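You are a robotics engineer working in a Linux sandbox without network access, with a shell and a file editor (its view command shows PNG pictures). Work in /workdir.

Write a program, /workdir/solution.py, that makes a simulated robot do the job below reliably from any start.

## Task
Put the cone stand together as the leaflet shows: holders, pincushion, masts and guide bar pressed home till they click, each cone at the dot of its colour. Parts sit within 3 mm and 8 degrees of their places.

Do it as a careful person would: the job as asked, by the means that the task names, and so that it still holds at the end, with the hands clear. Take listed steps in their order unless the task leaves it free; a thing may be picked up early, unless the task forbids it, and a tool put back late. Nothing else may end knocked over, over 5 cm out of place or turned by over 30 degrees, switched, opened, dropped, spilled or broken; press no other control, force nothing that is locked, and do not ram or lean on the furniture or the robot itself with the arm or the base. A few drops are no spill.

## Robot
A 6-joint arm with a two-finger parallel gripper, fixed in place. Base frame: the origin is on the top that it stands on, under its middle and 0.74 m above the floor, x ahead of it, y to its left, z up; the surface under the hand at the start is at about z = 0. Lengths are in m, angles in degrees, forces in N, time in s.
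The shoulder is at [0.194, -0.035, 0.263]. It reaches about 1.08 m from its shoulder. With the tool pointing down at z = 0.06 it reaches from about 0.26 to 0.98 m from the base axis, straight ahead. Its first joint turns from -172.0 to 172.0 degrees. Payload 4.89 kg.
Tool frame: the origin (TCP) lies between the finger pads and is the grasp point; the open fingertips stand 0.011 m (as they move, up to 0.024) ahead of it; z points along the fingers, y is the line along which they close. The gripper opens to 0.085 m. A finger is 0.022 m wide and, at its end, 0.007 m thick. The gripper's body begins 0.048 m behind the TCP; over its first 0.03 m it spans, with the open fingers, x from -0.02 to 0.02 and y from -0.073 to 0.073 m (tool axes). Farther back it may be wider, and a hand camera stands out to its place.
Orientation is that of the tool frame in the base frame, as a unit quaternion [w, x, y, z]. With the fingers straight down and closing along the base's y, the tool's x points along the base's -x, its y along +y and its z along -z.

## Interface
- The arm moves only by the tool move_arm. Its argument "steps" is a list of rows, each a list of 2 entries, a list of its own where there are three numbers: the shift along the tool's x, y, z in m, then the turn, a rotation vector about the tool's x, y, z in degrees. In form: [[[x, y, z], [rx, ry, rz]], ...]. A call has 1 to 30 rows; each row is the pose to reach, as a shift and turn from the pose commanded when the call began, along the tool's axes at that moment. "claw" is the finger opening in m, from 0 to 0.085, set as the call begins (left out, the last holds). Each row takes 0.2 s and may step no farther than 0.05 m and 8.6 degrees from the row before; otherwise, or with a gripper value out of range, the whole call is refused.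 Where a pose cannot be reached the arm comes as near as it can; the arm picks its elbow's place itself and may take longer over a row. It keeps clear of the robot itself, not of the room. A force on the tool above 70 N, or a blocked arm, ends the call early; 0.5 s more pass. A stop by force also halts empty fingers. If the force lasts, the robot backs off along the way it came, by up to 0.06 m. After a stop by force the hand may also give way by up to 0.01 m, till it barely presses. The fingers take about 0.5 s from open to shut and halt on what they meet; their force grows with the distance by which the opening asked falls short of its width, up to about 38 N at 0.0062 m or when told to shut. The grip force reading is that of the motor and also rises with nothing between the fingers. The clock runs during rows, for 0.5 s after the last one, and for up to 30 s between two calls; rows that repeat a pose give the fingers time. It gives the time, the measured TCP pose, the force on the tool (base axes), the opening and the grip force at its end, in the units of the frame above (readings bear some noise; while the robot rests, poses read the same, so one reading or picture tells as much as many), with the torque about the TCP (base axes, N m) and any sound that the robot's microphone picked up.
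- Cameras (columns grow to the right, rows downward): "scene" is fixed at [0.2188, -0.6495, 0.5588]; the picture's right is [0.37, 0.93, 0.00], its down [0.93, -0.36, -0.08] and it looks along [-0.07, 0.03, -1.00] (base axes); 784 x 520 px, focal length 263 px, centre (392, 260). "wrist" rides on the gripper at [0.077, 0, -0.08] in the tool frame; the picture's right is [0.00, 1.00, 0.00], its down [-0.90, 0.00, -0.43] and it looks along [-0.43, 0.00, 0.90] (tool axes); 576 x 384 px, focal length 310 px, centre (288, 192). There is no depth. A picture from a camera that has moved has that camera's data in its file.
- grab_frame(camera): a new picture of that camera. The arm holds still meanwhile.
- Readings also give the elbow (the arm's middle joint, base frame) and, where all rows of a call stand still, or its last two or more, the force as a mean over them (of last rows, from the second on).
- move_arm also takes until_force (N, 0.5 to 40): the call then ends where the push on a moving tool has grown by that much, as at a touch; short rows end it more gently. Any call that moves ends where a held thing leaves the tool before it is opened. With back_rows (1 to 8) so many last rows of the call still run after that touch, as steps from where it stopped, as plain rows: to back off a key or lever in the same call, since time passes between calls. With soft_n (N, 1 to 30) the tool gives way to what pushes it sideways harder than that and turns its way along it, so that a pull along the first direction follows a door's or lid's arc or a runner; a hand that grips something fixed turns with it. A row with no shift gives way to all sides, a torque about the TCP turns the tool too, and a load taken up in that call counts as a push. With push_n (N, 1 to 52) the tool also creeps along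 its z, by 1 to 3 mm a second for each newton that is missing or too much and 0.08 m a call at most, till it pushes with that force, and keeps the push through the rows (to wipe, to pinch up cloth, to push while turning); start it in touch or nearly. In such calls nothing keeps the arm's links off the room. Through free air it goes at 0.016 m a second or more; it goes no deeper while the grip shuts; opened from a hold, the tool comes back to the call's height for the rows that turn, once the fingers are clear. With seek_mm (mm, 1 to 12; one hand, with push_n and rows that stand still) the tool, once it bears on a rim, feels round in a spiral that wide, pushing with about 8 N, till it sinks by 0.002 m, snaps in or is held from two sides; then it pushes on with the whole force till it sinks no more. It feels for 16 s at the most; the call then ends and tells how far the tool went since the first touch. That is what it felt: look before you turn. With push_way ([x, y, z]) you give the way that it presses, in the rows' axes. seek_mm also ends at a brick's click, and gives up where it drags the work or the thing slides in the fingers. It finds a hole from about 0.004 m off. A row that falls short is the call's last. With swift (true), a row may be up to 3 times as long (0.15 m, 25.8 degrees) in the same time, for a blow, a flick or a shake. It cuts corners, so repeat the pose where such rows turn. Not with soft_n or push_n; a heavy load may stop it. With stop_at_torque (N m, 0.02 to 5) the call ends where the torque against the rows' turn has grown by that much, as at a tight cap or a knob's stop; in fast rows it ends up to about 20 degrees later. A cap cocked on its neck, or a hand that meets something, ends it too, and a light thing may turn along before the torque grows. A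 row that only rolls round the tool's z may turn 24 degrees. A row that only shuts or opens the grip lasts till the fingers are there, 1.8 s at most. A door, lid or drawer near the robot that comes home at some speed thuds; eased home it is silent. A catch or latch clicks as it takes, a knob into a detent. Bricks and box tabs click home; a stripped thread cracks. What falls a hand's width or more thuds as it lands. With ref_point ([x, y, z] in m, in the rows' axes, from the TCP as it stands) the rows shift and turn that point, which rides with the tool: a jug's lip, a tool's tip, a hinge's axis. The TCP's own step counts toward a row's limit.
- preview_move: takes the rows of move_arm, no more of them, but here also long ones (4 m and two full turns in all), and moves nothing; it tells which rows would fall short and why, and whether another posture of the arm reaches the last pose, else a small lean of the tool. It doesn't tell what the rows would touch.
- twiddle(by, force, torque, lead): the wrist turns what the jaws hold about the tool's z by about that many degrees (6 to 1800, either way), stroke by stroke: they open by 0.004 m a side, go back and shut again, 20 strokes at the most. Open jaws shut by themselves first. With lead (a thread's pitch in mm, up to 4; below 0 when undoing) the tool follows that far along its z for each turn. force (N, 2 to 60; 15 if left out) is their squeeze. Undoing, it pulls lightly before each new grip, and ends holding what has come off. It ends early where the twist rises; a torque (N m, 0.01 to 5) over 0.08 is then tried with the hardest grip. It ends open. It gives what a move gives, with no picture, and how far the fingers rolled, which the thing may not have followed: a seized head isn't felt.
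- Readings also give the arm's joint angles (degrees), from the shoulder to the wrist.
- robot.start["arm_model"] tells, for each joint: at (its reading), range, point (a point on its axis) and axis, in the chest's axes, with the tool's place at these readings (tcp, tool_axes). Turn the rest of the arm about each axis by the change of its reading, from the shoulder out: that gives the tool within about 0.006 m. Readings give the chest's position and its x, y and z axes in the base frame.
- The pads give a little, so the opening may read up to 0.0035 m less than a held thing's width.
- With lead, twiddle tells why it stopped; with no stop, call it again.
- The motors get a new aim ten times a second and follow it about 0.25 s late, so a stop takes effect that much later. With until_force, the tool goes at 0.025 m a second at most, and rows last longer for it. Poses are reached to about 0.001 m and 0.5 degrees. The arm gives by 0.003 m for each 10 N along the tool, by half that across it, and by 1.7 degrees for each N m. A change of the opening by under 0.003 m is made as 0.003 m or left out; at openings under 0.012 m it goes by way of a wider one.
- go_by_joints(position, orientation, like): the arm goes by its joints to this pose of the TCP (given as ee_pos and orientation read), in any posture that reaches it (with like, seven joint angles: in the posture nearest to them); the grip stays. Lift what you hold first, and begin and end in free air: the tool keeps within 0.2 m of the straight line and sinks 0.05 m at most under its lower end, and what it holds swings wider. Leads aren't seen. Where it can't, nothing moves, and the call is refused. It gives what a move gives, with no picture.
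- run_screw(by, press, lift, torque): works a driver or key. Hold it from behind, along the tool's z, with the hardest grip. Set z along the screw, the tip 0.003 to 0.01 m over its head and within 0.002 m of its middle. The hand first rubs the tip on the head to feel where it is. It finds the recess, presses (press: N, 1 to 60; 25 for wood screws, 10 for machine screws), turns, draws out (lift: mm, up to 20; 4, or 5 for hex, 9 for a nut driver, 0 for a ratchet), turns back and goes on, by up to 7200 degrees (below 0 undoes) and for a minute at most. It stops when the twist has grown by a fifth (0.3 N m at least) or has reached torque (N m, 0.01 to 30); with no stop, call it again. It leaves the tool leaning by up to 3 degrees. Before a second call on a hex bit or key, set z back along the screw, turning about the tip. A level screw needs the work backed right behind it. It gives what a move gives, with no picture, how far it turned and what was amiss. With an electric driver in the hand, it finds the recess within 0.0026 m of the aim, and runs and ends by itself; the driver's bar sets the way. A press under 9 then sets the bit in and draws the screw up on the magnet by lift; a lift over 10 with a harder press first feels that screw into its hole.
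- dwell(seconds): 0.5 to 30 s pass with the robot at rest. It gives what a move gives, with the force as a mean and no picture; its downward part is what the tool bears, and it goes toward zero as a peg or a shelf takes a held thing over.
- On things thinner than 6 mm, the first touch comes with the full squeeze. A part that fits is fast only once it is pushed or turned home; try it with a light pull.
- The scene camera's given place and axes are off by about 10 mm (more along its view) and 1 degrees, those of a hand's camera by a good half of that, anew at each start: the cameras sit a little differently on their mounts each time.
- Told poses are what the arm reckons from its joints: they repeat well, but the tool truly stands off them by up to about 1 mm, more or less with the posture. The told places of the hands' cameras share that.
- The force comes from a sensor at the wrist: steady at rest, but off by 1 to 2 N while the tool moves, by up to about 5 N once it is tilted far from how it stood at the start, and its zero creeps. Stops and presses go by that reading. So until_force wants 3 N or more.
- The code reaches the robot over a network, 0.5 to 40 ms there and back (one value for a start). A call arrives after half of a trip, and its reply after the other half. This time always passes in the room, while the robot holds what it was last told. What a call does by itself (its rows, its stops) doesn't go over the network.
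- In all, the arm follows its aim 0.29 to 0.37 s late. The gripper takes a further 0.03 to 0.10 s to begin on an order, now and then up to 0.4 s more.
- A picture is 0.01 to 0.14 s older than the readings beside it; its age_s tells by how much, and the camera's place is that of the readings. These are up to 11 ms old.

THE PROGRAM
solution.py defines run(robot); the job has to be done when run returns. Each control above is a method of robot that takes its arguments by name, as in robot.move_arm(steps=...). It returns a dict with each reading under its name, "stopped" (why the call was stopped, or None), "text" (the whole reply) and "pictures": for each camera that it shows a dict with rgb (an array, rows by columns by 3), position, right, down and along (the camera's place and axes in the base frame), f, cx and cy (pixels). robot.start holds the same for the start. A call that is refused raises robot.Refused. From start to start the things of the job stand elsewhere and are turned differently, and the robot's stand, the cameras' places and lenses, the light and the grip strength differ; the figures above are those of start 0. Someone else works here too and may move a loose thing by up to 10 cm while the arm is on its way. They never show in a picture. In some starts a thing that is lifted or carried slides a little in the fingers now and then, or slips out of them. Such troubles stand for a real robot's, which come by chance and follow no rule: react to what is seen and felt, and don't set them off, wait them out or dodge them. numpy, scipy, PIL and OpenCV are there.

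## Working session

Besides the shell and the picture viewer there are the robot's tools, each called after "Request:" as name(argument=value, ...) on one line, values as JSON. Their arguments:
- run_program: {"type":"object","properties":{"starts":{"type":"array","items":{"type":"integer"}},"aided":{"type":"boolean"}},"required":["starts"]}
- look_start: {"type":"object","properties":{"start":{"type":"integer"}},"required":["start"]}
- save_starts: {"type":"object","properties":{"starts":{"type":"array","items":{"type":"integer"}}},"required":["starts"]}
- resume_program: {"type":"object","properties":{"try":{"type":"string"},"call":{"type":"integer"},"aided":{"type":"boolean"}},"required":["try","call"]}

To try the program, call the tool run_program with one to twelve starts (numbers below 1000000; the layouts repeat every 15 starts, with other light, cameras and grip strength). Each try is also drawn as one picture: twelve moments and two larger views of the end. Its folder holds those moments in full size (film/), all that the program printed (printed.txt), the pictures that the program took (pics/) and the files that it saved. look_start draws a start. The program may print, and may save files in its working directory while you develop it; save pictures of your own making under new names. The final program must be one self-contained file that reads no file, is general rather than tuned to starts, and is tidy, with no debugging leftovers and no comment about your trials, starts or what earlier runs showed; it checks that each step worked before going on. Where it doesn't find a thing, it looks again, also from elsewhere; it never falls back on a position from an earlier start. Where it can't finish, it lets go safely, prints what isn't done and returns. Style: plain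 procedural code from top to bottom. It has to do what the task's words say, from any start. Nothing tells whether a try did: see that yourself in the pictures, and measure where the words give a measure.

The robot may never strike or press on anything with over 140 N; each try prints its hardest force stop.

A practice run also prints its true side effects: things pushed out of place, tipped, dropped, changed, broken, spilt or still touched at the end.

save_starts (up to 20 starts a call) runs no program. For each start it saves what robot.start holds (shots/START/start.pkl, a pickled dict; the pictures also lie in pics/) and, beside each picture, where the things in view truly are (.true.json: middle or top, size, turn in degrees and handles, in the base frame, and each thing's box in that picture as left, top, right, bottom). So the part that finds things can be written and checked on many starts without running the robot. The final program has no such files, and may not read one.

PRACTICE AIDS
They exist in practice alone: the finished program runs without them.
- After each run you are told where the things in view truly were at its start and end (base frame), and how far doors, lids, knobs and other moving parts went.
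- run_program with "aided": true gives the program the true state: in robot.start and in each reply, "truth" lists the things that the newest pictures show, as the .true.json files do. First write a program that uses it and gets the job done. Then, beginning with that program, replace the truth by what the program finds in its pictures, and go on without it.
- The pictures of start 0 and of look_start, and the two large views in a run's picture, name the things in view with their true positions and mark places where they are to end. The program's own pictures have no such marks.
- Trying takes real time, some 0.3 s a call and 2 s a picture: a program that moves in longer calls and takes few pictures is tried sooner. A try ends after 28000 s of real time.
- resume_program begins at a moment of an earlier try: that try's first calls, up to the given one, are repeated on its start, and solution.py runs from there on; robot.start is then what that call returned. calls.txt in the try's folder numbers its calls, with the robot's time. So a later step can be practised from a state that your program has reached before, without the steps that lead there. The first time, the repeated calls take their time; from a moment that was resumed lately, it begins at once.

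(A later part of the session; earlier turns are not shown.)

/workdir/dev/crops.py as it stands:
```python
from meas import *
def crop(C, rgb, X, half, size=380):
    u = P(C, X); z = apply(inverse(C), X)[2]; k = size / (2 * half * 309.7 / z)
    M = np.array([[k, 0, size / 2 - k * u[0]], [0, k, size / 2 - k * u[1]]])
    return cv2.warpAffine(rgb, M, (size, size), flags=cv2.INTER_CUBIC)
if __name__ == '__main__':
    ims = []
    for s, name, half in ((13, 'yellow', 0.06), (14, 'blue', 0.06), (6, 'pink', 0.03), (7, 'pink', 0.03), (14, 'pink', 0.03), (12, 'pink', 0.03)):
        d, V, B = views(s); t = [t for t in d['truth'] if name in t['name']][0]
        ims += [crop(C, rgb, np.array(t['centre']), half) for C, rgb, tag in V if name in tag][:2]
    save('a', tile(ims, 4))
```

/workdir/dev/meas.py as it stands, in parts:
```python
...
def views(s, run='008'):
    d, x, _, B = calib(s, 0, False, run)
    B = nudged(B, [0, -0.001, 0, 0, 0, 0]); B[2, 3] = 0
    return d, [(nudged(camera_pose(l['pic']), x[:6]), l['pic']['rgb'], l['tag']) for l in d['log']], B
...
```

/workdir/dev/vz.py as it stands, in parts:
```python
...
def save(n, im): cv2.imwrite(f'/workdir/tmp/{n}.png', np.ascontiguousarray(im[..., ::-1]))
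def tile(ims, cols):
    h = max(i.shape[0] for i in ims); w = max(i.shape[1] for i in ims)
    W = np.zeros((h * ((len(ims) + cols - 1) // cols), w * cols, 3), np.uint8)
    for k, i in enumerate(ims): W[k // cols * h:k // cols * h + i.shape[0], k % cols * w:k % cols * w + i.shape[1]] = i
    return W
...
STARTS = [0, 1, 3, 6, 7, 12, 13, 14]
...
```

View /workdir/tmp/a.png

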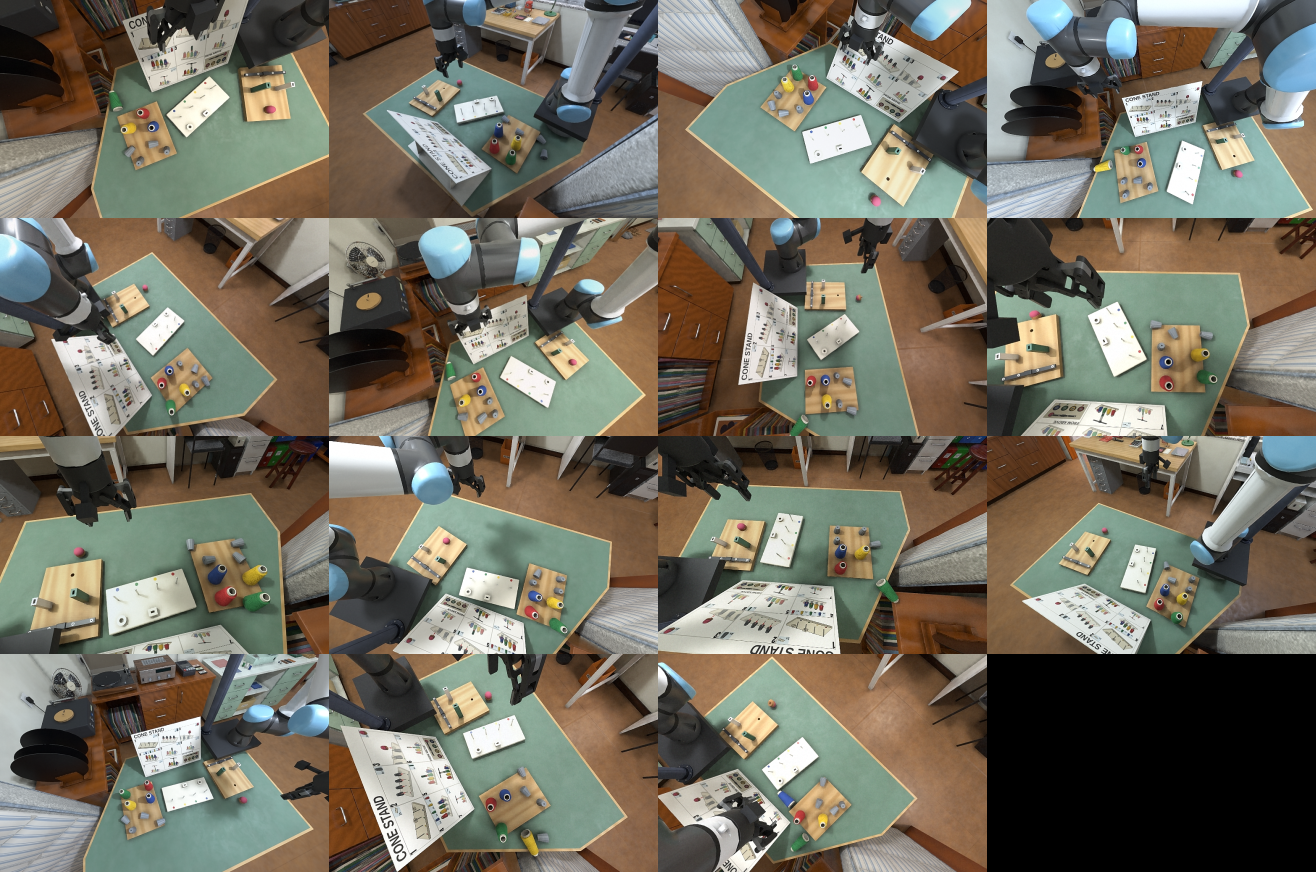

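```bash
cd /workdir/dev; cat > t0.py <<'EOF'
from ba import *
A = np.array([[0.55, 0.28, -0.83], [0.83, -1.38, 0.55], [1 / 3, 1 / 3, 1 / 3]], np.float32)
D = pickle.load(open('/workdir/tmp/px.pkl', 'rb')); allv = {}
for s in STARTS:
    m = np.median(np.log(D[s]['mat'] + 4) @ A.T, 0)
    for n, v in D[s].items():
        h = np.log(v[np.random.randint(len(v), size=3000)] + 4) @ A.T - m
        h[:, 0] += 0.2 * np.minimum(h[:, 2] + 0.1, 0)
        allv.setdefault(n, []).append(h)
for n, v in allv.items():
    v = np.vstack(v); print('%-10s' % n, *[np.round(np.percentile(v[:, k], [1, 5, 50, 95, 99]), 2).tolist() for k in range(3)])
EOF
python3 t0.py; python3 - <<'EOF'
import sys; sys.path.insert(0,'/workdir/dev')
import os; os.chdir('/workdir/dev')
from crops import *
ims=[]
for s,name,half in ((12,'white upper',0.05),(7,'green lower',0.06),(14,'pink',0.03),(6,'pink',0.03),(7,'pink',0.03),(13,'yellow',0.06)):
    d,V,B=views(s); t=[t for t in d['truth'] if name in t['name']][0]
    ims+=[crop(C,rgb,np.array(t['centre']),half,330) for C,rgb,tag in V if name in tag][:2]
save('a',tile(ims,4))
EOF
```

```text
mat        [-0.1, -0.05, -0.01, 0.01, 0.02] [-0.04, -0.02, 0.0, 0.03, 0.05] [-0.78, -0.49, 0.0, 0.19, 0.26]
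wood       [0.26, 0.3, 0.38, 0.45, 0.48] [0.14, 0.17, 0.2, 0.23, 0.24] [-0.66, -0.38, 0.2, 0.53, 0.59]
grey       [-0.15, -0.08, -0.05, 0.03, 0.09] [0.18, 0.2, 0.22, 0.25, 0.27] [-1.04, -0.79, -0.06, 0.29, 0.36]
red        [0.37, 0.41, 0.51, 0.59, 0.68] [1.0, 1.04, 1.13, 1.21, 1.26] [-1.43, -1.28, -0.73, -0.34, -0.24]
green      [-0.17, -0.15, -0.07, -0.03, -0.01] [-0.75, -0.7, -0.62, -0.54, -0.48] [-1.26, -1.11, -0.53, -0.31, -0.25]
blue       [-0.87, -0.82, -0.73, -0.66, -0.62] [0.22, 0.24, 0.27, 0.33, 0.38] [-1.31, -1.13, -0.54, -0.23, -0.16]
white      [0.01, 0.04, 0.07, 0.1, 0.12] [0.16, 0.19, 0.21, 0.23, 0.24] [-0.14, 0.27, 0.62, 0.79, 0.84]
pink       [0.17, 0.18, 0.21, 0.25, 0.27] [0.88, 0.92, 0.97, 1.0, 1.02] [-0.65, -0.48, 0.01, 0.29, 0.33]
black      [-0.25, -0.21, -0.09, 0.17, 0.25] [0.17, 0.2, 0.23, 0.26, 0.28] [-1.38, -1.16, -0.62, 0.04, 0.28]
wmast      [-0.02, 0.02, 0.15, 0.24, 0.25] [0.2, 0.21, 0.23, 0.25, 0.26] [-0.38, -0.18, 0.19, 0.73, 0.88]
dark green [-0.17, -0.13, 0.03, 0.26, 0.34] [-0.25, -0.22, -0.05, 0.08, 0.12] [-0.98, -0.83, -0.41, 0.38, 0.45]
yellow     [0.95, 1.01, 1.11, 1.26, 1.34] [-0.45, -0.38, -0.28, -0.23, -0.19] [-0.93, -0.8, -0.15, 0.17, 0.25]
pwood      [0.2, 0.26, 0.4, 0.52, 0.62] [0.19, 0.2, 0.24, 0.37, 0.5] [-1.12, -0.97, -0.71, -0.32, -0.09]
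```

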